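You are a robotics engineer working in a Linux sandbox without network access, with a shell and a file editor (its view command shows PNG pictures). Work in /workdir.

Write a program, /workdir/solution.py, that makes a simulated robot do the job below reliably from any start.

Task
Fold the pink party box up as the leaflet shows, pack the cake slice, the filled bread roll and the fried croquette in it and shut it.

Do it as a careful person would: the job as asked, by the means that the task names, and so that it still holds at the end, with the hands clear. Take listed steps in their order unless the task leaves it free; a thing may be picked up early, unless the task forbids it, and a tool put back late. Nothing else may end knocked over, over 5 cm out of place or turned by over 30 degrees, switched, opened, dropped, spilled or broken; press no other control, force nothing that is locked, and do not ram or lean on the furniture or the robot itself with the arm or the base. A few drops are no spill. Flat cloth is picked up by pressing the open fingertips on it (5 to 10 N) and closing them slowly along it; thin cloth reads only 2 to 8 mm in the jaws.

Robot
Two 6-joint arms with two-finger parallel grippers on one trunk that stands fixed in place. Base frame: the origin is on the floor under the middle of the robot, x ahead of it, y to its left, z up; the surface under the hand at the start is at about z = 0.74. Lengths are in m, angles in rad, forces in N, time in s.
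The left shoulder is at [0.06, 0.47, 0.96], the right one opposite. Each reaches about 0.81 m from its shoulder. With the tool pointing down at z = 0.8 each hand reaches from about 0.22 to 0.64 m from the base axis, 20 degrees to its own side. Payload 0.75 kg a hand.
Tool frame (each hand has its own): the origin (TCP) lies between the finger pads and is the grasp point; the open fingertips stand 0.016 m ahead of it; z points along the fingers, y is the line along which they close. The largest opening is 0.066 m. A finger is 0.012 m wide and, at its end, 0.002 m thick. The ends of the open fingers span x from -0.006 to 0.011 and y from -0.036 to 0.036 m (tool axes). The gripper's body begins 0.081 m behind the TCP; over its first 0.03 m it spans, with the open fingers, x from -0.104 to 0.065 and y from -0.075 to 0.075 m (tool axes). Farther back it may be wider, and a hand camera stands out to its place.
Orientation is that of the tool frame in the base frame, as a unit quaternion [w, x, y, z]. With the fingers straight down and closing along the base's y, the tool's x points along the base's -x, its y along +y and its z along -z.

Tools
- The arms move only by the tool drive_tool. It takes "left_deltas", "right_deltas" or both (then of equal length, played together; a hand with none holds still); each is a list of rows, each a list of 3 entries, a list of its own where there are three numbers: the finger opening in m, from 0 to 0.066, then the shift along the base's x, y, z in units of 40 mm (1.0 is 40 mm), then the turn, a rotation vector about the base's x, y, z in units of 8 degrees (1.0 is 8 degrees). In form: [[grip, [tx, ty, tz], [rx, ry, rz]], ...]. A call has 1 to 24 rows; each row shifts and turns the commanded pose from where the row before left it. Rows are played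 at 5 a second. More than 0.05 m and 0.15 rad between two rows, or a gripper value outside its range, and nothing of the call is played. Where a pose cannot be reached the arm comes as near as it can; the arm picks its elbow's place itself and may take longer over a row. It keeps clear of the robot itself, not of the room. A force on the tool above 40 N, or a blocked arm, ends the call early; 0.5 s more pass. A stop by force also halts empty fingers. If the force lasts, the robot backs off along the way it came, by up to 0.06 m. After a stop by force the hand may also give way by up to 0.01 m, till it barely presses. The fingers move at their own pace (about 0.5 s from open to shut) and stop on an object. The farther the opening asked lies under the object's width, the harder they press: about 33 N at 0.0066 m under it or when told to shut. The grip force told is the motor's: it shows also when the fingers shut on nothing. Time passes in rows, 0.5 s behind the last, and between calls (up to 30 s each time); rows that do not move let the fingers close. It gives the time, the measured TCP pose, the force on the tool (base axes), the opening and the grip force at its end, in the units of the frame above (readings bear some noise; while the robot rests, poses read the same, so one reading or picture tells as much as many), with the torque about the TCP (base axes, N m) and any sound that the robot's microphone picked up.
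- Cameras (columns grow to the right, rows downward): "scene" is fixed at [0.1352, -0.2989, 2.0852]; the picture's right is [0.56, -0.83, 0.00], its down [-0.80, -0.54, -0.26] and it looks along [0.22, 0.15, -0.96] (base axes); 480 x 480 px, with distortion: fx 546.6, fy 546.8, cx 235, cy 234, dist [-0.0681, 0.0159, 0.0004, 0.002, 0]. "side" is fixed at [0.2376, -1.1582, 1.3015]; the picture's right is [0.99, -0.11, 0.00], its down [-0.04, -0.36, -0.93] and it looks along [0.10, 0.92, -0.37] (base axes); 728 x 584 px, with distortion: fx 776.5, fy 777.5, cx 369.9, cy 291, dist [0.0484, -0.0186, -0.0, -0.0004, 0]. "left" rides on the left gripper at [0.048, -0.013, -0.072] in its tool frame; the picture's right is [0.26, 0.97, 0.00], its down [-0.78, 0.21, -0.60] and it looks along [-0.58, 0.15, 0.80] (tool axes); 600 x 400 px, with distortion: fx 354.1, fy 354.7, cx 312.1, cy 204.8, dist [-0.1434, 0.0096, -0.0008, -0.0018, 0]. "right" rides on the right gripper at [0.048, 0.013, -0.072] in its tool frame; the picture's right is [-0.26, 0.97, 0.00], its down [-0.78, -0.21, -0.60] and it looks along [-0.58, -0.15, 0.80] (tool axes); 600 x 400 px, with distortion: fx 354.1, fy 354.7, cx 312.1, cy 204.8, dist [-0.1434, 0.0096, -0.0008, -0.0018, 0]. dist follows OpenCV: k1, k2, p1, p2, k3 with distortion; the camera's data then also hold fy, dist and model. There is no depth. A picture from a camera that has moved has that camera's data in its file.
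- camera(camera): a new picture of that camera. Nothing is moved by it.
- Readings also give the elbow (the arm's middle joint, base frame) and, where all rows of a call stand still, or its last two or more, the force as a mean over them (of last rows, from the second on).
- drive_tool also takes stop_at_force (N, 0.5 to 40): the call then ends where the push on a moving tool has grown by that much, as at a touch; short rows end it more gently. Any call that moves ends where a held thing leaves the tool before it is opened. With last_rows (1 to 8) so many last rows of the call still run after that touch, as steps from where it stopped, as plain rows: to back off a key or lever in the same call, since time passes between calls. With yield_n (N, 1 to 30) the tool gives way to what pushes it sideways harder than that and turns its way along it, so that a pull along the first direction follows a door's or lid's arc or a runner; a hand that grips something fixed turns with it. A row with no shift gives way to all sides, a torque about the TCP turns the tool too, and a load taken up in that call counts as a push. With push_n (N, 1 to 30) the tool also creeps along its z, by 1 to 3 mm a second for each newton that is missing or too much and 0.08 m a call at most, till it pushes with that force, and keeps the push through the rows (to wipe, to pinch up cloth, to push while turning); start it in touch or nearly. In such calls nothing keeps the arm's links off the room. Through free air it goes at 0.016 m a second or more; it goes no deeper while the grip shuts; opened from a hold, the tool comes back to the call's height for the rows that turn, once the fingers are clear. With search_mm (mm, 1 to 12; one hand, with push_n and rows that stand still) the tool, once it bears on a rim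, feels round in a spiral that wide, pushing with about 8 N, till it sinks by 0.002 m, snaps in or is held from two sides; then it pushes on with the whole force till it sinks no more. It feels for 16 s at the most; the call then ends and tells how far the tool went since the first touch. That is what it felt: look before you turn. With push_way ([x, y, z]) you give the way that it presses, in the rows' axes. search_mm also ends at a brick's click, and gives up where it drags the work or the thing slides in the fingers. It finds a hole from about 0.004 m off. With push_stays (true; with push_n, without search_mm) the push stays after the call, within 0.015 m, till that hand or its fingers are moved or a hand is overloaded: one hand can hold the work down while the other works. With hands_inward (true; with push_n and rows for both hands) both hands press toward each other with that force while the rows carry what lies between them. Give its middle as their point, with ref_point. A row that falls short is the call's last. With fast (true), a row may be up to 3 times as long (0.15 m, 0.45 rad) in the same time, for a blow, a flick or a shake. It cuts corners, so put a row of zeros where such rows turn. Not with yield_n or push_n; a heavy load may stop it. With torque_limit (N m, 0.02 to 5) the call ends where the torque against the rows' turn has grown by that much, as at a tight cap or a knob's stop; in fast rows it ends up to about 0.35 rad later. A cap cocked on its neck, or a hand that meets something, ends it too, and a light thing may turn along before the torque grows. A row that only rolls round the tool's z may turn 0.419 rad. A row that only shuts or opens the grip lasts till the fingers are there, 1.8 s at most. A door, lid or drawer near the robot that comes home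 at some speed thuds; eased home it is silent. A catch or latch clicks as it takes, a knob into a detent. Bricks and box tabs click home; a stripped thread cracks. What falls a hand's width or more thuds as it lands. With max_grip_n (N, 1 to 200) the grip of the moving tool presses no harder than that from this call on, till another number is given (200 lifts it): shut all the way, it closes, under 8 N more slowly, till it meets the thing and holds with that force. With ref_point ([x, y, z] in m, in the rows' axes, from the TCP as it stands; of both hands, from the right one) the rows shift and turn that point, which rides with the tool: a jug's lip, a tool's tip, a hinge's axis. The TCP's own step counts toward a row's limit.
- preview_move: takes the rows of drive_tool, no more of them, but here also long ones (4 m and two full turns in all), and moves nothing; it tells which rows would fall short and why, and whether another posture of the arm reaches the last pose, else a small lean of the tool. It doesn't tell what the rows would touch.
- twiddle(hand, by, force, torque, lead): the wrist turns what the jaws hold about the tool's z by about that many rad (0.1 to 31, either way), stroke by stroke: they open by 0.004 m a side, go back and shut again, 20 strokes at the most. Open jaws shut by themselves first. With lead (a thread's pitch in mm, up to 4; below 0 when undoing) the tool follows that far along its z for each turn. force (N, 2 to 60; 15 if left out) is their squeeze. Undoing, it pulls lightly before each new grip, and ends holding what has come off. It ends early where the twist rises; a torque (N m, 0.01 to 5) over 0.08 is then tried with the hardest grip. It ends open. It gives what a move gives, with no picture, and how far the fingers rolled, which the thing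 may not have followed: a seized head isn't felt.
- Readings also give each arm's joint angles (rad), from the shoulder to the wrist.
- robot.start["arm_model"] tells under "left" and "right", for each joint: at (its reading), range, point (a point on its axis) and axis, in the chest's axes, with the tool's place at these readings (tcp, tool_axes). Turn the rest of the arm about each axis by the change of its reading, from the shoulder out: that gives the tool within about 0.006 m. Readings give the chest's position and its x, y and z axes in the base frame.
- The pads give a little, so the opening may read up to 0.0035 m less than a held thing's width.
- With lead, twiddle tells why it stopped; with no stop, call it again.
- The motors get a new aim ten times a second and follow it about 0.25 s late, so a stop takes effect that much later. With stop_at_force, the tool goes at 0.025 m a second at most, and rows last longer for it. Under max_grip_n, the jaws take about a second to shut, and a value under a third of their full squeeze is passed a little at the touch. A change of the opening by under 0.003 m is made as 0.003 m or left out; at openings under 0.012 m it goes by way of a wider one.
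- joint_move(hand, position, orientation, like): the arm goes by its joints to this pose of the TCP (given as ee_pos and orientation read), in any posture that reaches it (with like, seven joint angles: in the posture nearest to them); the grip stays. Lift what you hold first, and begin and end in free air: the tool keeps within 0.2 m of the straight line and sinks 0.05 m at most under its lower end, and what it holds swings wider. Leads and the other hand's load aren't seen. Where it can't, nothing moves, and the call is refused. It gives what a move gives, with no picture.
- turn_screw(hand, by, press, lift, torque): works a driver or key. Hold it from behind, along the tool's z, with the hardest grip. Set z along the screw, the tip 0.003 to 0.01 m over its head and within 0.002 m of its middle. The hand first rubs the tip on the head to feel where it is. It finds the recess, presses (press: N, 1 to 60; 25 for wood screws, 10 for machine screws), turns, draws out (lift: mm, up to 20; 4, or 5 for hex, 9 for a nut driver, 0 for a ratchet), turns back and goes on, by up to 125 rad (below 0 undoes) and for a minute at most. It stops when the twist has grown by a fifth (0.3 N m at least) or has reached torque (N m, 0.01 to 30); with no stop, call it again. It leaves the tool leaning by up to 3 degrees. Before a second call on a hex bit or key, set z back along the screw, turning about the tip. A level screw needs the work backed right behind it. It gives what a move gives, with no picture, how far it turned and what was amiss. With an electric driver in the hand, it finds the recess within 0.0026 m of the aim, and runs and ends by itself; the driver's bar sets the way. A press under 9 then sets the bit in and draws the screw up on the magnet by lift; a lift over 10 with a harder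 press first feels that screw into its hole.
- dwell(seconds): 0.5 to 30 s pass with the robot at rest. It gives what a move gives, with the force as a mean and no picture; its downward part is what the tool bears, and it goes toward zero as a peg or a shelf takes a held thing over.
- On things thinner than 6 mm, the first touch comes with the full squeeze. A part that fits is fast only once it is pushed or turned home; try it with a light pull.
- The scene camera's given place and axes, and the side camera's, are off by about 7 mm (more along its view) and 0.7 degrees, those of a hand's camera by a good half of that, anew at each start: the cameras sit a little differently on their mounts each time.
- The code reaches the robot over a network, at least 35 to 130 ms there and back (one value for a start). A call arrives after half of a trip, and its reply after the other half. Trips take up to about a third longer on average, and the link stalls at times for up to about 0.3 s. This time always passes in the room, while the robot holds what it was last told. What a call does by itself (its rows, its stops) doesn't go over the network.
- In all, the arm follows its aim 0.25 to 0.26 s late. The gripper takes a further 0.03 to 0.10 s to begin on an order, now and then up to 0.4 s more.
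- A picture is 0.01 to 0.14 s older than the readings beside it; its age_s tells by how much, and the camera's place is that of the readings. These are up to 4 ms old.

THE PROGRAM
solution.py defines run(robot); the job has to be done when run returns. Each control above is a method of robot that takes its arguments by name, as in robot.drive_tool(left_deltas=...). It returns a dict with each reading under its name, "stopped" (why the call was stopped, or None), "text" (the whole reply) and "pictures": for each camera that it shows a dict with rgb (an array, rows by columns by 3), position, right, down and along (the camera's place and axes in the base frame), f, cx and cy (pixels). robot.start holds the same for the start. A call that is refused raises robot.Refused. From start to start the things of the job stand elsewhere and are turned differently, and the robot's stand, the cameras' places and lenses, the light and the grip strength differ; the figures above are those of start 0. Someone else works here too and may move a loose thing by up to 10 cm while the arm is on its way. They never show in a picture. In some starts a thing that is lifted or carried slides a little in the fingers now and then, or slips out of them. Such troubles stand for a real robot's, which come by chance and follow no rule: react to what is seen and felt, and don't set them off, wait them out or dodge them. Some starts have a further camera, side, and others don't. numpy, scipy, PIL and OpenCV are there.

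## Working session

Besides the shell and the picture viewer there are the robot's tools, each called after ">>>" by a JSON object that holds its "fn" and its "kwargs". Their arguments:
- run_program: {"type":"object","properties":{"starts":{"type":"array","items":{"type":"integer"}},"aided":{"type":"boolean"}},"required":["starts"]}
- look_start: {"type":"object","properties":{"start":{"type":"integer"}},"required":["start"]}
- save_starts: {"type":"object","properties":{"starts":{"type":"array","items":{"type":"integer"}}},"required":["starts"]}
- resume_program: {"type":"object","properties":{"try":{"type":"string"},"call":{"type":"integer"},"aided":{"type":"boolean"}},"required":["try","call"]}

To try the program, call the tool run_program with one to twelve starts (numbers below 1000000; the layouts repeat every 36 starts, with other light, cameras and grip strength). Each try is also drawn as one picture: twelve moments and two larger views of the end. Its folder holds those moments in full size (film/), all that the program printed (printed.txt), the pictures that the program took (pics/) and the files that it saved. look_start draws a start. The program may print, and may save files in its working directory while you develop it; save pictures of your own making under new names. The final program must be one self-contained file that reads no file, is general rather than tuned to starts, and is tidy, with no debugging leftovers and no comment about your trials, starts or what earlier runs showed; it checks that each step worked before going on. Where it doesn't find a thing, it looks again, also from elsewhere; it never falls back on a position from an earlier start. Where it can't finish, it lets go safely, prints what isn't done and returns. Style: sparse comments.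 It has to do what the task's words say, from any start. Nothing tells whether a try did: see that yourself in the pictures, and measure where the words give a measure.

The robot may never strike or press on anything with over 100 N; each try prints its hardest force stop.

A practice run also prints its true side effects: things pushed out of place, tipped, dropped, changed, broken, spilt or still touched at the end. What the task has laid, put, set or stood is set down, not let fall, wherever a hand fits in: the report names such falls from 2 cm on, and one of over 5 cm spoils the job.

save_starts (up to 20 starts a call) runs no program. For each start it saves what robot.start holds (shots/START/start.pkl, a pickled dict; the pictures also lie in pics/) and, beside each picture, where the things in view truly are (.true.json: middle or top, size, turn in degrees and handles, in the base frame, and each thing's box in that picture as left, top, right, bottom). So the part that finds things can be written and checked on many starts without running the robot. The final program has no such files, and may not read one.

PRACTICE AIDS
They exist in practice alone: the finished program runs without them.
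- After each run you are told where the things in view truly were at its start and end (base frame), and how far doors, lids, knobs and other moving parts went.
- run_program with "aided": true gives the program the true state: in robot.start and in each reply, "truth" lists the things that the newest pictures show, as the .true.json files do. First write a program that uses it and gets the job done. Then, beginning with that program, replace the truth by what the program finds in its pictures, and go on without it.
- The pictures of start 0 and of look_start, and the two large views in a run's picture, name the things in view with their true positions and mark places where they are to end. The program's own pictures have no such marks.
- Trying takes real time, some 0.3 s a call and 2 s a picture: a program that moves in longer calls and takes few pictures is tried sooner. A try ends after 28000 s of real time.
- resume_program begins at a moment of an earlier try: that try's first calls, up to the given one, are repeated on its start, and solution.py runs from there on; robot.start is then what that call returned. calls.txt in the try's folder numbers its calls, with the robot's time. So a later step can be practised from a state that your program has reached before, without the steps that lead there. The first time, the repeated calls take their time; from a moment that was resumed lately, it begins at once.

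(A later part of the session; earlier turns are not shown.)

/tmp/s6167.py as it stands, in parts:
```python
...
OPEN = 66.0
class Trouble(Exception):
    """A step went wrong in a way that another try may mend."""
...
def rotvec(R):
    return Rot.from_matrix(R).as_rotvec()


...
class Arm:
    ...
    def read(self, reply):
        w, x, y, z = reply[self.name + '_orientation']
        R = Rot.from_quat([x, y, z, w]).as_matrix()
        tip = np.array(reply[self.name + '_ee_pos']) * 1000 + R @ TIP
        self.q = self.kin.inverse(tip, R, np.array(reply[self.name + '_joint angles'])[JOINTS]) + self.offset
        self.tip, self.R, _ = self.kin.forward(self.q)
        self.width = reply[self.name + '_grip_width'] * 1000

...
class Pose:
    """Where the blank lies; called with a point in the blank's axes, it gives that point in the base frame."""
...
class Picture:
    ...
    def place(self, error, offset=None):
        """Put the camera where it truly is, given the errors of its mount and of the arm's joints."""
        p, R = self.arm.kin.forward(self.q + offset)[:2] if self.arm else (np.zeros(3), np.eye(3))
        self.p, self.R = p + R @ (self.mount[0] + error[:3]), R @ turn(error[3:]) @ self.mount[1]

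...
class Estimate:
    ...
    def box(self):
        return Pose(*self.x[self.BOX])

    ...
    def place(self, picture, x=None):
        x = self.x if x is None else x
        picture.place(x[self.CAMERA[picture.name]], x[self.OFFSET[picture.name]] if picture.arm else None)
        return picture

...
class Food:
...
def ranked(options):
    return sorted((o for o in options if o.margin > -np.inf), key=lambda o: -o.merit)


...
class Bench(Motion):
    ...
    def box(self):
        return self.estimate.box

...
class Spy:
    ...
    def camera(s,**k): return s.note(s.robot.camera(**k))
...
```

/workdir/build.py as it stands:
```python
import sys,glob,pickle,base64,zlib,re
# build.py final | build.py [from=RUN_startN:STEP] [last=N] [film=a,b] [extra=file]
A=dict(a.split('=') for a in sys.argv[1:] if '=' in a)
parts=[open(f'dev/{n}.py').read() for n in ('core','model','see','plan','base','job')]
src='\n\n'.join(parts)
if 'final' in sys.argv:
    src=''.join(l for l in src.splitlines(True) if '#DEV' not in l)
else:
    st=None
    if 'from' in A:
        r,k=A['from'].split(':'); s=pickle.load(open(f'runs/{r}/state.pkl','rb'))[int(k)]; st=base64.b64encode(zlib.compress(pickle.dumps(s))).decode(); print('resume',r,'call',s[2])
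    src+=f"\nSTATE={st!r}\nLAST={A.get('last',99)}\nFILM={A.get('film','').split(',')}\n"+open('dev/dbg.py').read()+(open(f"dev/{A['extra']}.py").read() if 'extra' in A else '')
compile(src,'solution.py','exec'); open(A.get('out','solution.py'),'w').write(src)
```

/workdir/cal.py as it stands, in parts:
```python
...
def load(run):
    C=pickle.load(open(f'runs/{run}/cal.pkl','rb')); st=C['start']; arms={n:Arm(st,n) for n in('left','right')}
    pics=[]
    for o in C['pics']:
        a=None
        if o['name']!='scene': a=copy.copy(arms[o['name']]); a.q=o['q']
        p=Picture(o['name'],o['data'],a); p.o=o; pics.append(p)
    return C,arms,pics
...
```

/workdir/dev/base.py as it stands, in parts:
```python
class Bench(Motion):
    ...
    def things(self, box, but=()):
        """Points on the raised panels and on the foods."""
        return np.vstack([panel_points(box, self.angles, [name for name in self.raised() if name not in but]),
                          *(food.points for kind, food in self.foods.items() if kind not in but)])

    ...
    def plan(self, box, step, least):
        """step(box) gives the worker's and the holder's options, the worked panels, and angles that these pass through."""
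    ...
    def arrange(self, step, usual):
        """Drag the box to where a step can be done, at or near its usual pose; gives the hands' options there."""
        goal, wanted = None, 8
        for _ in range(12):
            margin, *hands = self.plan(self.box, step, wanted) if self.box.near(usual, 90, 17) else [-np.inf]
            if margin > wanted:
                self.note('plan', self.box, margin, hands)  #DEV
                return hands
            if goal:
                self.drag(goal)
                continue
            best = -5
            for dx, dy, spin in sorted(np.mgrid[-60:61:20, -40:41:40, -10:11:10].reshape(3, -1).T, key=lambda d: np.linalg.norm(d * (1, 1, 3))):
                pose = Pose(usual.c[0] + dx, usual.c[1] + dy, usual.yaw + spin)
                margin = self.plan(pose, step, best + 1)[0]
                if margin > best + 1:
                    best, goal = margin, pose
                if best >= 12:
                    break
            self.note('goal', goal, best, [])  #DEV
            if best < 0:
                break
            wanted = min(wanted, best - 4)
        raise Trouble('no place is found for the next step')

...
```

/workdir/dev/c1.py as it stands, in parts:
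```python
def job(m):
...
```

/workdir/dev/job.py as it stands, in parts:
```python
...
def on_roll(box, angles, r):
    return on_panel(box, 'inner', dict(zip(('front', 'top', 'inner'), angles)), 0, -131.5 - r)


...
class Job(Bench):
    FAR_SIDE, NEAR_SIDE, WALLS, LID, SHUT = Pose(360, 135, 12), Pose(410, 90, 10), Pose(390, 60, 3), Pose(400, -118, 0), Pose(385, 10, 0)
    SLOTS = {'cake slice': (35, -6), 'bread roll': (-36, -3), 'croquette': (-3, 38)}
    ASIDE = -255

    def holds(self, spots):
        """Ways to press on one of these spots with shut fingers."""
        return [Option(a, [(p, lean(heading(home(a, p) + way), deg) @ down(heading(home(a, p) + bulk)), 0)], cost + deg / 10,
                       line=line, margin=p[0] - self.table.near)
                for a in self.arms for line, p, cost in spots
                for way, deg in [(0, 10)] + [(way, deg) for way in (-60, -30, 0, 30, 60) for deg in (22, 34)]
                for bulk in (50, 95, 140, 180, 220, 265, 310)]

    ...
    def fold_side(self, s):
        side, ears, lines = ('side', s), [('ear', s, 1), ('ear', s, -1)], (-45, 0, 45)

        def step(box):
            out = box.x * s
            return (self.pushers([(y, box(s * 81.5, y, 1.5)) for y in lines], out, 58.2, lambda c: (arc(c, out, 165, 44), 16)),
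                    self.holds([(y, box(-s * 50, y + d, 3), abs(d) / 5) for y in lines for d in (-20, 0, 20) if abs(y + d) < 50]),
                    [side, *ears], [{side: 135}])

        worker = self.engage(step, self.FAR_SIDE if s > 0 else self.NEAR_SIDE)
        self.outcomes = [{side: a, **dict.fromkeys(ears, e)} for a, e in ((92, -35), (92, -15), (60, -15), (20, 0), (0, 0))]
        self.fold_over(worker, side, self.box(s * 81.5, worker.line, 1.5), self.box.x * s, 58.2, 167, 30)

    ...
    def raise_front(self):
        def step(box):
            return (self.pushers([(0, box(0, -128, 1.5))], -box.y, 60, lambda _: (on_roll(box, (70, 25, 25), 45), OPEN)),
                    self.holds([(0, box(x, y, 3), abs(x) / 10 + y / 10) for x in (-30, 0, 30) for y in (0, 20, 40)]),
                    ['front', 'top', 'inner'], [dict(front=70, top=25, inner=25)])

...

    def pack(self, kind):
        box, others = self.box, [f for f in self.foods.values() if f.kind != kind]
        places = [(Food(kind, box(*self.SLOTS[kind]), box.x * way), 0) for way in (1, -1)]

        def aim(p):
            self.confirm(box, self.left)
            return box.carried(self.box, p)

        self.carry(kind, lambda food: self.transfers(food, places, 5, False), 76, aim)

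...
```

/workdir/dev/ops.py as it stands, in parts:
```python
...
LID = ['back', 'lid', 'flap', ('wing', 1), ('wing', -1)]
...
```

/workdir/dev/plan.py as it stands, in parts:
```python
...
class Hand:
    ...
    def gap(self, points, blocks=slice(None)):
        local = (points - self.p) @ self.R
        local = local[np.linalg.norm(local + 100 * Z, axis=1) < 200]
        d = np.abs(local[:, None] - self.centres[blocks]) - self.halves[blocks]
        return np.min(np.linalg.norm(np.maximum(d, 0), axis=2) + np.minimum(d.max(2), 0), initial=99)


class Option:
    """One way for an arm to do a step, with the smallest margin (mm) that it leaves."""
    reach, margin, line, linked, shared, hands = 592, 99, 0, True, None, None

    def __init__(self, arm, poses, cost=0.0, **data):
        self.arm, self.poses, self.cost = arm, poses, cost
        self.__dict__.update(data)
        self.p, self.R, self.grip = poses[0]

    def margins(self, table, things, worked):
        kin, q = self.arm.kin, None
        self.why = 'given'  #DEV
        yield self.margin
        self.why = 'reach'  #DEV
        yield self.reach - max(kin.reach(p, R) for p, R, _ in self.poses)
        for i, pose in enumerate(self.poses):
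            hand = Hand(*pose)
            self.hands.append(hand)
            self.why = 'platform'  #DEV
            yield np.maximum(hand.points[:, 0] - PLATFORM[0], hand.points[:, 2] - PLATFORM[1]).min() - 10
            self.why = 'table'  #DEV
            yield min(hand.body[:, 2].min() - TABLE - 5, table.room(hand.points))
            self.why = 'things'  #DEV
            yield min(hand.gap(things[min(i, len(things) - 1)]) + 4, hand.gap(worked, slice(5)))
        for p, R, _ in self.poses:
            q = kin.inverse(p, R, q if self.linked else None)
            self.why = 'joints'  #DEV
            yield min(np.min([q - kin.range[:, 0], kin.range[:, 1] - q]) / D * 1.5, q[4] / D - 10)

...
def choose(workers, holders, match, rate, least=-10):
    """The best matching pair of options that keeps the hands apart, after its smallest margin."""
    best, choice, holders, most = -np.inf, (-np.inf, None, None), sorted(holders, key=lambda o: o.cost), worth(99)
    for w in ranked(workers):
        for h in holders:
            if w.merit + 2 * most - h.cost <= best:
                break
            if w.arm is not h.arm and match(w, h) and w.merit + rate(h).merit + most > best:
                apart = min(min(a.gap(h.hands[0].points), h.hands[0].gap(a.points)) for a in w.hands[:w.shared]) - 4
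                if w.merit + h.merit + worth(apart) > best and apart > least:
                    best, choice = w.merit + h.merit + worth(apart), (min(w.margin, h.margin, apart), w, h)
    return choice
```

```bash
cd /workdir && python3 - <<'EOF'
def sub(f,*pairs):
    s=open(f).read()
    for a,b in zip(pairs[::2],pairs[1::2]):
        assert s.count(a)==1,(f,a,s.count(a)); s=s.replace(a,b)
    open(f,'w').write(s)
open('ed.py','w').write('''def sub(f,*pairs):
    f=f if '.' in f else f'dev/{f}.py'; s=open(f).read()
    for a,b in zip(pairs[::2],pairs[1::2]):
        assert s.count(a)==1,(f,a,s.count(a)); s=s.replace(a,b)
    open(f,'w').write(s)
''')
sub('dev/plan.py',"hand.gap(things[min(i, len(things) - 1)]) + 4,","hand.gap(things[min(i, len(things) - 1)]) + self.graze,",
"reach, margin, line, linked, shared, hands = 592, 99, 0, True, None, None","reach, margin, graze, line, linked, shared, hands = 592, 99, 4, 0, True, None, None",
"/ D * 1.5, q[4] / D - 10)","/ D * 1.5 - 5, q[4] / D - 10)",
"w.hands[:w.shared]) - 4","w.hands[:w.shared]) - 8")
sub('dev/base.py',"goal, wanted = None, 8","goal, wanted = None, 4","if best >= 12:","if best >= 10:","wanted = min(wanted, best - 4)","wanted = min(wanted, best - 3)")
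sub('dev/job.py',"line=line, margin=p[0] - self.table.near)","line=line, graze=9, margin=p[0] - self.table.near)",
"FAR_SIDE, NEAR_SIDE, WALLS, LID, SHUT = Pose(360, 135, 12), Pose(410, 90, 10), Pose(390, 60, 3), Pose(400, -118, 0), Pose(385, 10, 0)",
"FAR_SIDE, WALLS, LID, SHUT = Pose(360, 135, 12), Pose(418, 60, 2), Pose(408, -125, 2), Pose(385, 10, 0)",
"self.FAR_SIDE if s > 0 else self.NEAR_SIDE","self.FAR_SIDE if s > 0 else self.WALLS",
"lambda _: (on_roll(box, (70, 25, 25), 45), OPEN)","lambda _: (on_roll(box, (82, 28, 28), 44), OPEN)",
"    def pack(self, kind):\n","    def pack(self, kind):\n        self.arrange(self.lid_step, self.SHUT)\n")
EOF
export OMP_NUM_THREADS=1; (python3 sim.py 0 -v > /tmp/a.txt &  python3 sim.py 34 -v > /tmp/b.txt; wait); cat /tmp/a.txt /tmp/b.txt
```

```text
--- 0 near 234 right -556
== find the things 0
== clear the table 0
carry cake slice 20 joints 0
carry bread roll 23 joints 0
== fold up a side 7
goal [360. 135.  12.] m=19
drag [360. 135.  12.] m=9 l:9(joints) c=3 z=[ 0.2 -0.3] b=[ 1. -0.] [  0 -30   3] r:15(joints) c=6 z=[0.2 0.2] b=[ 1.  -0.1] [   0 -165    3]
plan [360. 135.  12.] m=19 l:24(joints) c=1 z=[-0.2 -0.3] b=[ 0.4 -0.9] 0 r:19(joints) c=7 z=[-0.1  0.6] b=[-0.3  0.8] 0
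== fold up a side 9
goal [438.  60.   2.] m=15
drag [438.  60.   2.] m=10 l:10(joints) c=3 z=[ 0.2 -0.2] b=[1.  0.1] [  0 -30   3] r:17(joints) c=6 z=[0.2 0.3] b=[1.  0.1] [   0 -165    3]
plan [438.  60.   2.] m=15 r:16(joints) c=2 z=[0.2 0.4] b=[ 0.2 -0.9] 0 l:15(things) c=7 z=[ 0.2 -0.5] b=[0.1 0.8] 0
== fold in an ear 19
plan [438.  60.   2.] m=20 l:22(joints) c=0 z=[ 0.  -0.5] b=[ 0.  -0.9] 0 r:20(joints) c=4 z=[0.2 0.3] b=[-1.  -0.1] 0
== fold in an ear 20
plan [438.  60.   2.] m=13 l:13(things) c=0 z=[ 0.  -0.5] b=[-0.   0.9] 0 r:17(joints) c=5 z=[0.1 0.6] b=[-0.8  0.6] 0
== fold in an ear 21
goal [418.  60.  -8.] m=16
drag [418.  60.  -8.] m=11 l:11(joints) c=5 z=[ 0.3 -0.2] b=[0.4 0.9] [ 0 90  3] r:21(joints) c=5 z=[0.2 0.3] b=[1.  0.1] [   0 -100    3]
plan [418.  60.  -8.] m=16 r:16(joints) c=0 z=[0.1 0.5] b=[0.1 0.9] 0 l:16(things) c=4 z=[-0.1 -0.4] b=[0.8 0.6] 0
   ! fold_ear hands=-0.1
== fold in an ear 32
plan [418.  60.  -8.] m=11 r:11(things) c=0 z=[0.1 0.4] b=[0.1 0.9] 0 l:16(things) c=3 z=[-0.2 -0.5] b=[0.8 0.5] 0
== raise the front 36
goal [418.  60.   2.] m=8
drag [418.  60.   2.] m=9 l:9(joints) c=5 z=[ 0.2 -0.2] b=[0.6 0.8] [ 0 90  3] r:21(joints) c=5 z=[0.2 0.2] b=[ 1.  -0.1] [   0 -100    3]
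plan [418.  60.   2.] m=8 r:8(joints) c=3 z=[0.5 0.2] b=[-0.9  0.2] 0 l:9(things) c=6 z=[-0.2 -0.5] b=[0.1 0.8] 0
== lock the front wall 85
plan [418.  60.   2.] m=6 r:8(things) c=2 z=[0.3 0. ] b=[-0.9 -0. ] 0 l:6(things) c=8 z=[-0.1 -0.5] b=[ 0.7 -0.6] 0
== fold a wing of the lid 87
goal [ 408. -125.    2.] m=14
drag [ 408. -125.    2.] m=4 l:4(joints) c=4 z=[ 0.2 -0.2] b=[1. 0.] [  0 165   3] r:5(things) c=3 z=[0.2 0.3] b=[ 1. -0.] [ 0 15  3]
plan [ 408. -125.    2.] m=14 l:14(reach) c=5 z=[-0.1 -0.5] b=[-0.2  0.8] 0 r:21(joints) c=3 z=[0.5 0.3] b=[ 0.8 -0.4] 0
== fold a wing of the lid 88
plan [ 408. -125.    2.] m=11 r:11(joints) c=5 z=[0.1 0.5] b=[-0.2  0.8] 0 l:24(things) c=10 z=[-0.2 -0.5] b=[ 0.7 -0.6] 0
   ! fold_over hands=-0.1
   ! fold_over hands=-0.1
== fold the flap of the lid 92
plan [ 408. -125.    2.] m=13 l:34(joints) c=1 z=[-0.2 -0.3] b=[ 1.  -0.2] 0 r:15(things) c=3 z=[-0.2  0.5] b=[ 0.2 -0.8] 0
== pack the cake slice 98
goal [385.  10.   0.] m=22
drag [385.  10.   0.] m=5 l:5(joints) c=4 z=[ 0.2 -0.2] b=[1. 0.] [  0 165   3] r:5(things) c=3 z=[0.2 0.3] b=[ 1. -0.] [ 0 15  3]
plan [385.  10.   0.] m=22 l:22(joints) c=0 z=[0. 0.] b=[-0.  1.] 0 r:24(joints) c=0 z=[0.  0.6] b=[ 1. -0.] 0
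carry cake slice 4 things 2
   ! carry rlim=-0.8
   ! carry rlim=-0.8
   ! carry rlim=-0.8
   ! carry rlim=-0.8
== pack the bread roll 99
plan [385.  10.   0.] m=22 l:22(joints) c=0 z=[0. 0.] b=[-0.  1.] 0 r:24(joints) c=0 z=[0.  0.6] b=[ 1. -0.] 0
carry bread roll 8 things 0
== pack the croquette 100
plan [385.  10.   0.] m=22 l:22(joints) c=0 z=[0. 0.] b=[-0.  1.] 0 r:24(joints) c=0 z=[0.  0.6] b=[ 1. -0.] 0
carry croquette -1 things 2
== shut the lid 101
plan [385.  10.   0.] m=22 l:22(joints) c=0 z=[0. 0.] b=[-0.  1.] 0 r:24(joints) c=0 z=[0.  0.6] b=[ 1. -0.] 0
--- 0: drags 6 robot 657s cpu 101s
--- 34 near 190 right -608
== find the things 0
== clear the table 0
carry cake slice 28 platform 0
   ! carry rlim=-0.8
   ! carry rlim=-0.5
   ! carry rlim=-0.5
   ! carry rlim=-0.5
carry bread roll 24 joints 0
== fold up a side 8
goal [360. 135.  12.] m=10
drag [360. 135.  12.] m=-7 l:14(joints) c=4 z=[ 0.2 -0.3] b=[ 1.  -0.1] [105   0   3]<string>:160: RuntimeWarning: invalid value encountered in arccos
numpy/linalg/_linalg.py:2431: RuntimeWarning: invalid value encountered in det
  r = _umath_linalg.det(a, signature=signature)
Traceback (most recent call last):
  File "/workdir/sim.py", line 55, in <module>
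    if not j.see_through(act,done): print('NOT DONE',name); break
           ~~~~~~~~~~~~~^^^^^^^^^^
  File "<string>", line 1382, in see_through
  File "<string>", line 1193, in fold_side
  File "<string>", line 995, in engage
  File "<string>", line 977, in arrange
  File "<string>", line 949, in drag
  File "<string>", line 907, in approach
  File "<string>", line 775, in move
  File "<string>", line 237, in travel
  File "<string>", line 160, in upright
  File "<string>", line 102, in inverse
  File "scipy/spatial/transform/_rotation.pyx", line 1159, in scipy.spatial.transform._rotation.Rotation.from_matrix
numpy.linalg.LinAlgError: SVD did not converge
```

```bash
cd /workdir && python3 - <<'EOF'
from ed import sub
sub('core',"np.arccos(-R[2, 2])","np.arccos(min(-R[2, 2], 1))",
"        self.offset = np.zeros(6)       # true joint angles less the read ones\n","        self.offset, self.limits = np.zeros(6), self.kin.range.T       # offset: true joint angles less the read ones\n",
"        self.q, self.aim_q, self.loaded_q = self.q + change,","        self.limits = self.kin.range.T + [np.maximum(offset, 0), np.minimum(offset, 0)]\n        self.q, self.aim_q, self.loaded_q = self.q + change,",
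"self.kin.range[:, 0] + 0.3, self.kin.range[:, 1] - 0.3","self.limits[0] + 0.3, self.limits[1] - 0.3",
"self.kin.range[:, 0] + 0.03, self.kin.range[:, 1] - 0.03","self.limits[0] + 0.03, self.limits[1] - 0.03")
sub('plan',"yield min(np.min([q - kin.range[:, 0], kin.range[:, 1] - q]) / D * 1.5 - 5, q[4] / D - 10)","yield min(np.min((q - self.arm.limits) * [[1], [-1]]) / D * 1.5, q[4] / D - 10)",
"self.why = 'joints'  #DEV","self.why = 'j' + str(np.argmin((q - self.arm.limits) * [[1], [-1]]))  #DEV")
sub('job',"SLOTS = {'cake slice': (35, -6), 'bread roll': (-36, -3), 'croquette': (-3, 38)}","SLOTS = {'cake slice': (42, -7), 'bread roll': (-43, -5), 'croquette': (0, 40)}",
"""        places = [(Food(kind, box(*self.SLOTS[kind]), box.x * way), 0) for way in (1, -1)]
""","""        places = [(Food(kind, box(*np.add(self.SLOTS[kind], (x, y))), box.x * way), np.hypot(x, y) / 2)
                  for way in (1, -1) for x in (0, -7, 7) for y in (0, -5, 5)]
        places = [(place, cost) for place, cost in places if all(f.gap(place.points) > 5 for f in others)]
""")
sub('base',"range(0, 180, 20)","range(0, 180, 30)")
EOF
python3 -c "
import pickle,numpy as np
s=pickle.load(open('/workdir/shots/0/start.pkl','rb')); print(np.degrees(s['arm_model']['left']['range']).round(),np.degrees(s['arm_model']['right']['range']).round())"
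export OMP_NUM_THREADS=1; (python3 sim.py 0 -v > /tmp/a.txt 2>&1 &  python3 sim.py 34 -v > /tmp/b.txt 2>&1; wait); cat /tmp/a.txt /tmp/b.txt
```

```text
[[-175.  175.]
 [-104.   70.]
 [   0.    0.]
 [   2.  178.]
 [-175.  175.]
 [-105.  126.]
 [-175.  175.]] [[-175.  175.]
 [-104.   70.]
 [   0.    0.]
 [   2.  178.]
 [-175.  175.]
 [-105.  126.]
 [-175.  175.]]
--- 0 near 234 right -556
== find the things 0
== clear the table 0
carry cake slice 20 j8 0
carry bread roll 28 j5 0
== fold up a side 6
goal [360. 135.  12.] m=19
drag [360. 135.  12.] m=9 l:9(j7) c=4 z=[ 0.2 -0.2] b=[ 1. -0.] [105   0   3] r:21(j7) c=5 z=[0.2 0.3] b=[ 1.  -0.1] [   0 -100    3]
plan [360. 135.  12.] m=19 l:28(j7) c=3 z=[-0.1 -0.6] b=[ 0.4 -0.8] 0 r:19(j7) c=3 z=[-0.1  0.6] b=[ 0.4 -0.7] 0
== fold up a side 8
goal [438.  60.   2.] m=15
drag [438.  60.   2.] m=10 l:10(j7) c=3 z=[ 0.2 -0.2] b=[1.  0.1] [  0 -30   3] r:17(j7) c=6 z=[0.2 0.3] b=[1.  0.1] [   0 -165    3]
plan [438.  60.   2.] m=15 r:16(j7) c=2 z=[0.2 0.4] b=[ 0.2 -0.9] 0 l:15(things) c=7 z=[ 0.2 -0.5] b=[0.1 0.8] 0
== fold in an ear 18
plan [438.  60.   2.] m=20 l:22(things) c=0 z=[ 0.  -0.5] b=[ 0.  -0.9] 0 r:20(things) c=3 z=[0.  0.6] b=[ 0.9 -0.4] 0
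== fold in an ear 19
plan [438.  60.   2.] m=13 l:13(things) c=0 z=[ 0.  -0.5] b=[-0.   0.9] 0 r:17(j7) c=3 z=[0.1 0.6] b=[ 0.9 -0.4] 0
== fold in an ear 20
goal [398.  60.   2.] m=12
drag [398.  60.   2.] m=13 l:17(things) c=5 z=[ 0.2 -0.3] b=[ 0.5 -0.8] [  0 -30   3] r:13(j7) c=6 z=[0.2 0.2] b=[ 1. -0.] [   0 -165    3]
plan [398.  60.   2.] m=12 r:13(j7) c=0 z=[-0.   0.5] b=[ 0.  -0.9] 0 l:16(things) c=2 z=[ 0.  -0.4] b=[0.2 0.9] 0
== fold in an ear 29
plan [398.  60.   2.] m=12 r:12(j7) c=0 z=[-0.   0.5] b=[-0.   0.9] 0 l:20(things) c=2 z=[-0.1 -0.4] b=[0.1 0.9] 0
== raise the front 32
plan [398.  60.   2.] m=9 r:9(j7) c=3 z=[0.5 0.2] b=[-0.9  0.2] 0 l:9(things) c=6 z=[-0.2 -0.5] b=[0.1 0.8] 0
== lock the front wall 35
plan [398.  60.   2.] m=6 r:8(reach) c=1 z=[0.2 0. ] b=[-1. -0.] 0 l:6(things) c=8 z=[-0.2 -0.5] b=[ 0.7 -0.6] 0
== fold a wing of the lid 38
goal [ 408. -125.    2.] m=14
drag [ 408. -125.    2.] m=2 l:8(j7) c=3 z=[ 0.2 -0.3] b=[1. 0.] [ 0 90  3]
plan [ 408. -125.    2.] m=14 l:14(reach) c=5 z=[-0.1 -0.5] b=[-0.2  0.8] 0 r:21(j7) c=3 z=[0.5 0.3] b=[ 0.8 -0.4] 0
== fold a wing of the lid 39
plan [ 408. -125.    2.] m=11 r:11(j7) c=5 z=[0.1 0.5] b=[-0.2  0.8] 0 l:24(things) c=10 z=[-0.2 -0.5] b=[ 0.7 -0.6] 0
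   ! fold_over hands=-0.1
   ! fold_over hands=-0.1
== fold the flap of the lid 43
plan [ 408. -125.    2.] m=13 l:39(j7) c=1 z=[-0.2 -0.3] b=[ 1.  -0.2] 0 r:15(things) c=3 z=[-0.2  0.5] b=[ 0.2 -0.8] 0
== pack the cake slice 51
goal [385.  10.   0.] m=22
drag [385.  10.   0.] m=5 l:5(j7) c=4 z=[ 0.2 -0.2] b=[1. 0.] [  0 165   3] r:5(things) c=3 z=[0.2 0.3] b=[ 1. -0.] [ 0 15  3]
plan [385.  10.   0.] m=22 l:22(j7) c=0 z=[0. 0.] b=[-0.  1.] 0 r:24(j7) c=0 z=[0.  0.6] b=[ 1. -0.] 0
carry cake slice 6 things 4
   ! carry rlim=-0.8
   ! carry rlim=-0.8
   ! carry rlim=-0.8
   ! carry rlim=-0.8
== pack the bread roll 53
plan [385.  10.   0.] m=22 l:22(j7) c=0 z=[0. 0.] b=[-0.  1.] 0 r:24(j7) c=0 z=[0.  0.6] b=[ 1. -0.] 0
carry bread roll 9 things 2
== pack the croquette 62
plan [385.  10.   0.] m=22 l:22(j7) c=0 z=[0. 0.] b=[-0.  1.] 0 r:24(j7) c=0 z=[0.  0.6] b=[ 1. -0.] 0
carry croquette 0 things 2
== shut the lid 63
plan [385.  10.   0.] m=22 l:22(j7) c=0 z=[0. 0.] b=[-0.  1.] 0 r:24(j7) c=0 z=[0.  0.6] b=[ 1. -0.] 0
--- 0: drags 5 robot 640s cpu 63s
--- 34 near 190 right -608
== find the things 0
== clear the table 0
carry cake slice 28 platform 0
   ! carry rlim=-0.8
   ! carry rlim=-0.5
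   ! carry rlim=-0.5
   ! carry rlim=-0.5
carry bread roll 29 j5 0
== fold up a side 6
goal [360. 135.  12.] m=10
drag [360. 135.  12.] m=-7 l:14(j7) c=4 z=[ 0.2 -0.3] b=[ 1.  -0.1] [105   0   3]
plan [360. 135.  12.] m=10 l:18(table) c=7 z=[ 0.  -0.5] b=[ 0.4 -0.8] 45 r:17(j7) c=7 z=[0.2 0.5] b=[0.8 0.4] 45
== fold up a side 7
goal [418.  60.  12.] m=10
drag [418.  60.  12.] m=9 l:9(j7) c=3 z=[ 0.2 -0.3] b=[1. 0.] [  0 -30   3] r:19(j7) c=6 z=[0.2 0.3] b=[ 1. -0.] [   0 -165    3]
plan [418.  60.  12.] m=10 r:15(j7) c=5 z=[-0.   0.5] b=[-0.4  0.8] 0 l:10(things) c=7 z=[ 0.2 -0.5] b=[ 1. -0.] 0
== fold in an ear 26
goal [378.  60.  12.] m=14
drag [378.  60.  12.] m=14 l:20(j7) c=5 z=[ 0.2 -0.3] b=[ 0.5 -0.8] [  0 -30   3] r:14(j7) c=8 z=[0.2 0.2] b=[ 0.5 -0.9] [   0 -165    3]
plan [378.  60.  12.] m=14 l:14(j7) c=0 z=[ 0.1 -0.4] b=[ 0.2 -0.9] 0 r:18(things) c=4 z=[0.  0.4] b=[ 0.3 -0.9] 0
== fold in an ear 34
goal [378. 100.  -8.] m=9
drag [378. 100.  -8.] m=15 l:15(j7) c=5 z=[ 0.3 -0.2] b=[ 0.6 -0.7] [  0 -30   3] r:15(j7) c=6 z=[0.2 0.3] b=[1.  0.1] [   0 -165    3]
plan [378. 100.  -8.] m=9 l:9(platform) c=0 z=[-0.1 -0.5] b=[-0.1 -0.9] 0 r:17(j7) c=3 z=[-0.   0.6] b=[ 0.4 -0.8] 0
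== fold in an ear 43
plan [378. 100.  -8.] m=9 r:20(j7) c=0 z=[0.1 0.5] b=[0.1 0.9] 0 l:16(things) c=4 z=[-0.1 -0.4] b=[0.8 0.6] 0
   ! fold_ear hands=-0.3
== fold in an ear 46
goal [398.  60.   2.] m=12
drag [398.  60.   2.] m=14 l:14(j7) c=5 z=[ 0.2 -0.3] b=[ 0.4 -0.9] [  0 -30   3] r:14(j7) c=6 z=[0.2 0.2] b=[ 1.  -0.1] [   0 -165    3]
plan [398.  60.   2.] m=12 r:12(j7) c=0 z=[-0.   0.5] b=[-0.   0.9] 0 l:20(things) c=2 z=[-0.1 -0.4] b=[0.1 0.9] 0
== raise the front 57
plan [398.  60.   2.] m=9 r:9(j7) c=3 z=[0.5 0.2] b=[-0.9  0.2] 0 l:9(things) c=6 z=[-0.2 -0.5] b=[0.1 0.8] 0
== lock the front wall 60
plan [398.  60.   2.] m=6 r:8(reach) c=1 z=[0.2 0. ] b=[-1. -0.] 0 l:6(things) c=8 z=[-0.2 -0.5] b=[ 0.7 -0.6] 0
== fold a wing of the lid 63
goal [ 388. -125.   12.] m=17
drag [ 388. -125.   12.] m=4 l:4(j7) c=4 z=[ 0.2 -0.3] b=[ 1.  -0.1] [  0 165   3] r:6(things) c=3 z=[0.2 0.3] b=[ 1.  -0.1] [ 0 15  3]
plan [ 388. -125.   12.] m=17 l:19(j7) c=5 z=[ 0.  -0.5] b=[ 0.4 -0.8] 0 r:17(j7) c=3 z=[-0.1  0.6] b=[-0.3  0.8] 0
== fold a wing of the lid 67
goal [ 408. -125.    2.] m=11
drag [ 408. -125.    2.] m=4 l:16(j7) c=4 z=[ 0.2 -0.3] b=[1.  0.1] [  0 165   3] r:4(things) c=3 z=[0.2 0.3] b=[1.  0.1] [ 0 15  3]
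plan [ 408. -125.    2.] m=11 r:11(j7) c=5 z=[0.1 0.5] b=[-0.2  0.8] 0 l:24(things) c=10 z=[-0.2 -0.5] b=[ 0.7 -0.6] 0
   ! fold_over hands=-0.1
   ! fold_over hands=-0.1
== fold the flap of the lid 76
plan [ 408. -125.    2.] m=13 l:39(j7) c=1 z=[-0.2 -0.3] b=[ 1.  -0.2] 0 r:15(things) c=3 z=[-0.2  0.5] b=[ 0.2 -0.8] 0
== pack the cake slice 84
goal [385.  10.   0.] m=22
drag [385.  10.   0.] m=5 l:5(j7) c=4 z=[ 0.2 -0.2] b=[1. 0.] [  0 165   3] r:5(things) c=3 z=[0.2 0.3] b=[ 1. -0.] [ 0 15  3]
plan [385.  10.   0.] m=22 l:22(j7) c=0 z=[0. 0.] b=[-0.  1.] 0 r:24(j7) c=0 z=[0.  0.6] b=[ 1. -0.] 0
carry cake slice 6 things 4
   ! carry rlim=-0.8
   ! carry rlim=-0.8
   ! carry rlim=-0.8
   ! carry rlim=-0.8
== pack the bread roll 86
plan [385.  10.   0.] m=22 l:22(j7) c=0 z=[0. 0.] b=[-0.  1.] 0 r:24(j7) c=0 z=[0.  0.6] b=[ 1. -0.] 0
carry bread roll 9 things 2
== pack the croquette 95
plan [385.  10.   0.] m=22 l:22(j7) c=0 z=[0. 0.] b=[-0.  1.] 0 r:24(j7) c=0 z=[0.  0.6] b=[ 1. -0.] 0
carry croquette 0 things 2
== shut the lid 96
plan [385.  10.   0.] m=22 l:22(j7) c=0 z=[0. 0.] b=[-0.  1.] 0 r:24(j7) c=0 z=[0.  0.6] b=[ 1. -0.] 0
--- 34: drags 8 robot 684s cpu 97s
```

```bash
cd /workdir && python3 build.py
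```

```text
(no output)
```

>>> {"fn": "run_program", "kwargs": {"starts": [0], "aided": true}}

```text
start 0: the program ran to its end; ended at 10 s after 5 calls; force stops 0; side effects: none; picture: runs/060_start0/film.png
truly, at the start (base frame, m): pink party box middle [0.442, 0.023, 0.741], turned 6.0 degrees; cake slice middle [0.299, -0.232, 0.754], turned -64.0 degrees; pink party box inside top [0.442, 0.025, 0.743], turned 6.0 degrees; filled bread roll middle [0.508, -0.228, 0.754], turned -114.0 degrees; fried croquette middle [0.609, -0.286, 0.75], turned 136.0 degrees; pink party box left side middle [0.332, 0.012, 0.741], turned to -0.0 degrees (shut 90.0, open 0.0); pink party box inner wall middle [0.459, -0.136, 0.741], turned to -0.0 degrees (shut 90.0, open 0.0); pink party box left front ear middle [0.342, -0.08, 0.741], turned to -0.0 degrees (shut 90.0, open 0.0); pink party box left back ear middle [0.322, 0.104, 0.741], turned to 0.0 degrees (shut 90.0, open 0.0); pink party box wall top middle [0.455, -0.104, 0.741], turned to -0.0 degrees (shut 90.0, open 0.0); pink party box front wall middle [0.452, -0.072, 0.741], turned to -0.0 degrees (shut 90.0, open 0.0); pink party box back wall middle [0.432, 0.119, 0.741], turned to -0.0 degrees (shut 90.0, open 0.0); pink party box left lid wing middle [0.324, 0.201, 0.741], turned to 0.0 degrees (shut 90.0, open 0.0); pink party box lid middle [0.422, 0.209, 0.741], turned to -0.0 degrees (shut 90.0, open 0.0); pink party box right side middle [0.552, 0.035, 0.741], turned to -0.0 degrees (shut 90.0, open 0.0); pink party box right front ear middle [0.562, -0.057, 0.741], turned to -0.0 degrees (shut 90.0, open 0.0)
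truly, at the end (base frame, m): pink party box middle [0.442, 0.023, 0.741], turned 6.0 degrees; cake slice middle [0.299, -0.232, 0.754], turned -64.0 degrees; pink party box inside top [0.442, 0.025, 0.743], turned 6.0 degrees; filled bread roll middle [0.508, -0.228, 0.754], turned -114.0 degrees; fried croquette middle [0.609, -0.286, 0.75], turned 136.0 degrees; pink party box lid flap middle [0.413, 0.294, 0.741], turned to -0.0 degrees (shut 90.0, open 0.0); pink party box left lid wing middle [0.324, 0.201, 0.741], turned to 0.0 degrees (shut 90.0, open 0.0); pink party box left front ear middle [0.342, -0.08, 0.741], turned to -0.0 degrees (shut 90.0, open 0.0); pink party box lid middle [0.422, 0.209, 0.741], turned to -0.0 degrees (shut 90.0, open 0.0); pink party box inner wall middle [0.459, -0.136, 0.741], turned to -0.0 degrees (shut 90.0, open 0.0); pink party box wall top middle [0.455, -0.104, 0.741], turned to -0.0 degrees (shut 90.0, open 0.0); pink party box front wall middle [0.452, -0.072, 0.741], turned to -0.0 degrees (shut 90.0, open 0.0); pink party box right lid wing middle [0.519, 0.222, 0.741], turned to 0.0 degrees (shut 90.0, open 0.0); pink party box left back ear middle [0.322, 0.104, 0.741], turned to 0.0 degrees (shut 90.0, open 0.0); pink party box back wall middle [0.432, 0.119, 0.741], turned to -0.0 degrees (shut 90.0, open 0.0); pink party box left side middle [0.332, 0.012, 0.741], turned to -0.0 degrees (shut 90.0, open 0.0)
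truly, parts that move: pink party box left side turns from 90 (shut) to 0 (open) degrees: -0 at the start, -0 to -0 on the way, -0 at the end; pink party box inner wall turns from 90 (shut) to 0 (open) degrees: -0 at the start, -0 to -0 on the way, -0 at the end; pink party box left front ear turns from 90 (shut) to 0 (open) degrees: -0 at the start, -0 to -0 on the way, -0 at the end; pink party box left back ear turns from 90 (shut) to 0 (open) degrees: 0 at the start, 0 to 0 on the way, 0 at the end; pink party box wall top turns from 90 (shut) to 0 (open) degrees: -0 at the start, -0 to -0 on the way, -0 at the end; pink party box front wall turns from 90 (shut) to 0 (open) degrees: -0 at the start, -0 to -0 on the way, -0 at the end; pink party box back wall turns from 90 (shut) to 0 (open) degrees: -0 at the start, -0 to -0 on the way, -0 at the end; pink party box left lid wing turns from 90 (shut) to 0 (open) degrees: 0 at the start, 0 to 0 on the way, 0 at the end
=== step 0 find the things from call 0 cpu 0
Traceback (most recent call last):
  File "solution.py", line 1486, in run
    if not job.see_through(*steps[i][1:]): print('NOT DONE',steps[i][0]); break
           ~~~~~~~~~~~~~~~^^^^^^^^^^^^^^^
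  File "solution.py", line 1385, in see_through
    action()
    ~~~~~~^^
  File "solution.py", line 880, in survey
    self.inspect(0)
    ~~~~~~~~~~~~^^^
  File "solution.py", line 841, in inspect
    pictures = [self.picture(), self.picture(self.left), self.picture(self.right)]
                                ~~~~~~~~~~~~^^^^^^^^^^^
  File "solution.py", line 1452, in picture
    p=super().picture(arm); p.n=s.robot.n; return p
  File "solution.py", line 785, in picture
    arm.read(reply)
    ~~~~~~~~^^^^^^^
  File "solution.py", line 132, in read
    w, x, y, z = reply[self.name + '_orientation']
                 ~~~~~^^^^^^^^^^^^^^^^^^^^^^^^^^^^
KeyError: 'left_orientation'
CRASH
```

```bash
cd /workdir && python3 - <<'EOF'
from ed import sub
sub('base',"""        reply = self.robot.camera(camera=name)
        if arm:
            arm.read(reply)
        picture = self.estimate.place(Picture(reply['pictures'][name], arm))
""","""        picture = self.estimate.place(Picture(self.robot.camera(camera=name)['pictures'][name], arm))
""")
EOF
python3 build.py
```

```text
(no output)
```

>>> {"fn": "run_program", "kwargs": {"starts": [0], "aided": true}}

```text
start 0: the program ran to its end; ended at 307 s after 120 calls; force stops 0; side effects: none; picture: runs/061_start0/film.png
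truly, at the start (base frame, m): pink party box middle [0.442, 0.023, 0.741], turned 6.0 degrees; cake slice middle [0.299, -0.232, 0.754], turned -64.0 degrees; pink party box inside top [0.442, 0.025, 0.743], turned 6.0 degrees; filled bread roll middle [0.508, -0.228, 0.754], turned -114.0 degrees; fried croquette middle [0.609, -0.286, 0.75], turned 136.0 degrees; pink party box left side middle [0.332, 0.012, 0.741], turned to -0.0 degrees (shut 90.0, open 0.0); pink party box inner wall middle [0.459, -0.136, 0.741], turned to -0.0 degrees (shut 90.0, open 0.0); pink party box left front ear middle [0.342, -0.08, 0.741], turned to -0.0 degrees (shut 90.0, open 0.0); pink party box left back ear middle [0.322, 0.104, 0.741], turned to 0.0 degrees (shut 90.0, open 0.0); pink party box wall top middle [0.455, -0.104, 0.741], turned to -0.0 degrees (shut 90.0, open 0.0); pink party box front wall middle [0.452, -0.072, 0.741], turned to -0.0 degrees (shut 90.0, open 0.0); pink party box back wall middle [0.432, 0.119, 0.741], turned to -0.0 degrees (shut 90.0, open 0.0); pink party box left lid wing middle [0.324, 0.201, 0.741], turned to 0.0 degrees (shut 90.0, open 0.0); pink party box lid middle [0.422, 0.209, 0.741], turned to -0.0 degrees (shut 90.0, open 0.0); pink party box right side middle [0.552, 0.035, 0.741], turned to -0.0 degrees (shut 90.0, open 0.0); pink party box right front ear middle [0.562, -0.057, 0.741], turned to -0.0 degrees (shut 90.0, open 0.0)
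truly, at the end (base frame, m): pink party box middle [0.442, 0.023, 0.741], turned 6.0 degrees; cake slice middle [0.304, -0.279, 0.754], turned 179.0 degrees; pink party box inside top [0.442, 0.025, 0.743], turned 6.0 degrees; filled bread roll middle [0.508, -0.228, 0.754], turned -114.0 degrees; fried croquette middle [0.609, -0.286, 0.75], turned 136.0 degrees; pink party box lid flap middle [0.413, 0.294, 0.741], turned to -0.0 degrees (shut 90.0, open 0.0); pink party box left lid wing middle [0.324, 0.201, 0.741], turned to 0.0 degrees (shut 90.0, open 0.0); pink party box lid middle [0.422, 0.209, 0.741], turned to -0.0 degrees (shut 90.0, open 0.0)
truly, parts that move: pink party box left side turns from 90 (shut) to 0 (open) degrees: -0 at the start, -0 to -0 on the way, -0 at the end; pink party box inner wall turns from 90 (shut) to 0 (open) degrees: -0 at the start, -0 to -0 on the way, -0 at the end; pink party box left front ear turns from 90 (shut) to 0 (open) degrees: -0 at the start, -0 to -0 on the way, -0 at the end; pink party box left back ear turns from 90 (shut) to 0 (open) degrees: 0 at the start, 0 to 0 on the way, 0 at the end; pink party box wall top turns from 90 (shut) to 0 (open) degrees: -0 at the start, -0 to -0 on the way, -0 at the end; pink party box front wall turns from 90 (shut) to 0 (open) degrees: -0 at the start, -0 to -0 on the way, -0 at the end; pink party box back wall turns from 90 (shut) to 0 (open) degrees: -0 at the start, -0 to -0 on the way, -0 at the end; pink party box left lid wing turns from 90 (shut) to 0 (open) degrees: 0 at the start, 0 to 0 on the way, 0 at the end
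-0.4  0.2] |
#34 calibrate 55/0 at 441,23,6 err [-1.5 -0.   0.2] |
#37 calibrate 75/1 at 441,23,6 err [-0.7  0.5  0.3] |
#40 calibrate 82/0 at 442,24,6 err [-0.4  0.7  0.3] |
#42 calibrate 121/0 at 442,24,6 err [-0.   1.2  0.3] |
#46 calibrate 49/0 at 442,24,6 err [0.  1.2 0.3] |
#50 calibrate 50/0 at 442,24,6 err [0.  1.3 0.3] |
cal left mount [-3.6  2.   3.7]+-[1.  0.9 1.2] dq [-0.4 -0.5  0.4  1.2 -0.1  0.3] right mount [-3.7 -1.3  3.6]+-[0.8 1.  1.5] dq [ 0.8  0.1 -0.4 -1.7  0.4 -1.6]
#53 survey 230/0 at 442,24,6 err [0.1 1.3 0.3] |
table 234.0 -552.0 foods cake [ 299. -233.] err [ 0.2 -0.8] 1 t0 brea [ 509. -228.] err [1.3 0.3] -79 t0 croq [ 610. -285.] err [0.6 0.9] -1 t0
=== step 1 clear the table from call 55 cpu 5
grasp cake [ 298. -235.] err [-1.4 -3.1] 0 t0
carry [ 300. -280.] m=20 r:20(j8) c=0 z=[0. 0.] b=[-0.4  0.9] 0
  #59 carry r:e=[1 0 2] F=[2 0 2] g=63 |
  #60 carry r:e=[0 0 1] F=[2 1 4] g=63 |
  #61 carry r:e=[-2 -2 -1] F=[1 0 3] g=36 |
  #62 carry r:e=[-1 -1  0] F=[ 4  3 -4] g=36 |
  #63 carry r:e=[3 1 1] F=[-1  0  2] g=36 |
  #64 carry r:e=[3 1 1] F=[0 0 2] g=49 |
  #65 carry r:e=[ 1  2 -1] F=[ 4  3 -2] g=66 |
carried cake [ 303. -279.] err [-0.6  0.1] 0 t0 in box axes [-171.2 -286.1]
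trying again: the bread roll keeps moving
  #74 let_go l:e=[-1  1 -1] F=[ 5 -2  0] g=66 r:e=[ 0  0 -1] F=[-5 -3  0] g=66 |
#78 inspect 499/0 at 442,24,6 err [0.3 1.4 0.3] |
table 234.0 -552.0 foods cake [ 305. -279.] err [ 0.6 -0.1] 1 t0 brea [ 510. -228.] err [1.9 0.3] 74 t0 croq [ 610. -285.] err [1.2 0.6] 0 t0
trying again: the bread roll keeps moving
  #88 let_go l:e=[0 0 0] F=[ 5 -2  0] g=66 r:e=[0 0 0] F=[-2 -1  1] g=66 |
#92 inspect 503/0 at 442,24,6 err [0.4 1.4 0.4] |
table 234.0 -552.0 foods cake [ 304. -279.] err [ 0.3 -0.1] 1 t0 brea [ 510. -228.] err [1.9 0.2] 81 t0 croq [ 611. -286.] err [1.6 0.4] -1 t0
trying again: the bread roll keeps moving
  #101 let_go l:e=[0 0 0] F=[ 4 -1  0] g=66 r:e=[ 0  0 -1] F=[-4 -2  1] g=66 |
#105 inspect 504/0 at 442,24,6 err [0.5 1.3 0.3] |
table 234.0 -552.0 foods cake [ 304. -279.] err [ 0.4 -0.2] 0 t0 brea [ 510. -228.] err [1.9 0.2] 75 t0 croq [ 610. -286.] err [1.2 0.5] 0 t0
trying again: the bread roll keeps moving
  #114 let_go l:e=[0 0 0] F=[ 4 -2  0] g=66 r:e=[0 0 0] F=[-5 -3  1] g=66 |
#118 inspect 504/0 at 443,24,6 err [0.5 1.3 0.3] |
table 234.0 -552.0 foods cake [ 304. -279.] err [ 0.4 -0.2] 1 t0 brea [ 510. -228.] err [2.3 0.1] -79 t0 croq [ 611. -286.] err [1.6 0.4] -1 t0
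NOT DONE clear the table
```

```bash
cd /workdir && python3 - <<'EOF'
from ed import sub
sub('base',"""            best = ranked(options(self.foods[kind]))[:1]
            if not best or best[0].margin < -3:
                raise Trouble(f'no way is found to move the {kind}')
            o = best[0]
            if planned and np.linalg.norm(o.p - planned.p) < 25 and np.linalg.norm(rotvec(o.R @ planned.R.T)) < 0.5:
                break
""","""            ways = [o for o in ranked(options(self.foods[kind])) if o.margin > -4]
            if not ways:
                raise Trouble(f'no way is found to move the {kind}')
            close = [o for o in ways if planned and np.linalg.norm(o.p - planned.p) < 25 and np.trace(o.R @ planned.R.T) > 2.8]
            o = (close or ways)[0]
            if close and o.merit > ways[0].merit - 8:
                break
            o = ways[0]
""")
sub('see',"foods.append(Food('bread roll' if width > 38 else 'croquette', middle, axis))","foods.append(Food('bread roll', middle, X) if width > 38 else Food('croquette', middle, axis))")
EOF
python3 build.py from=061_start0:1
```

```text
resume 061_start0 call 55
```

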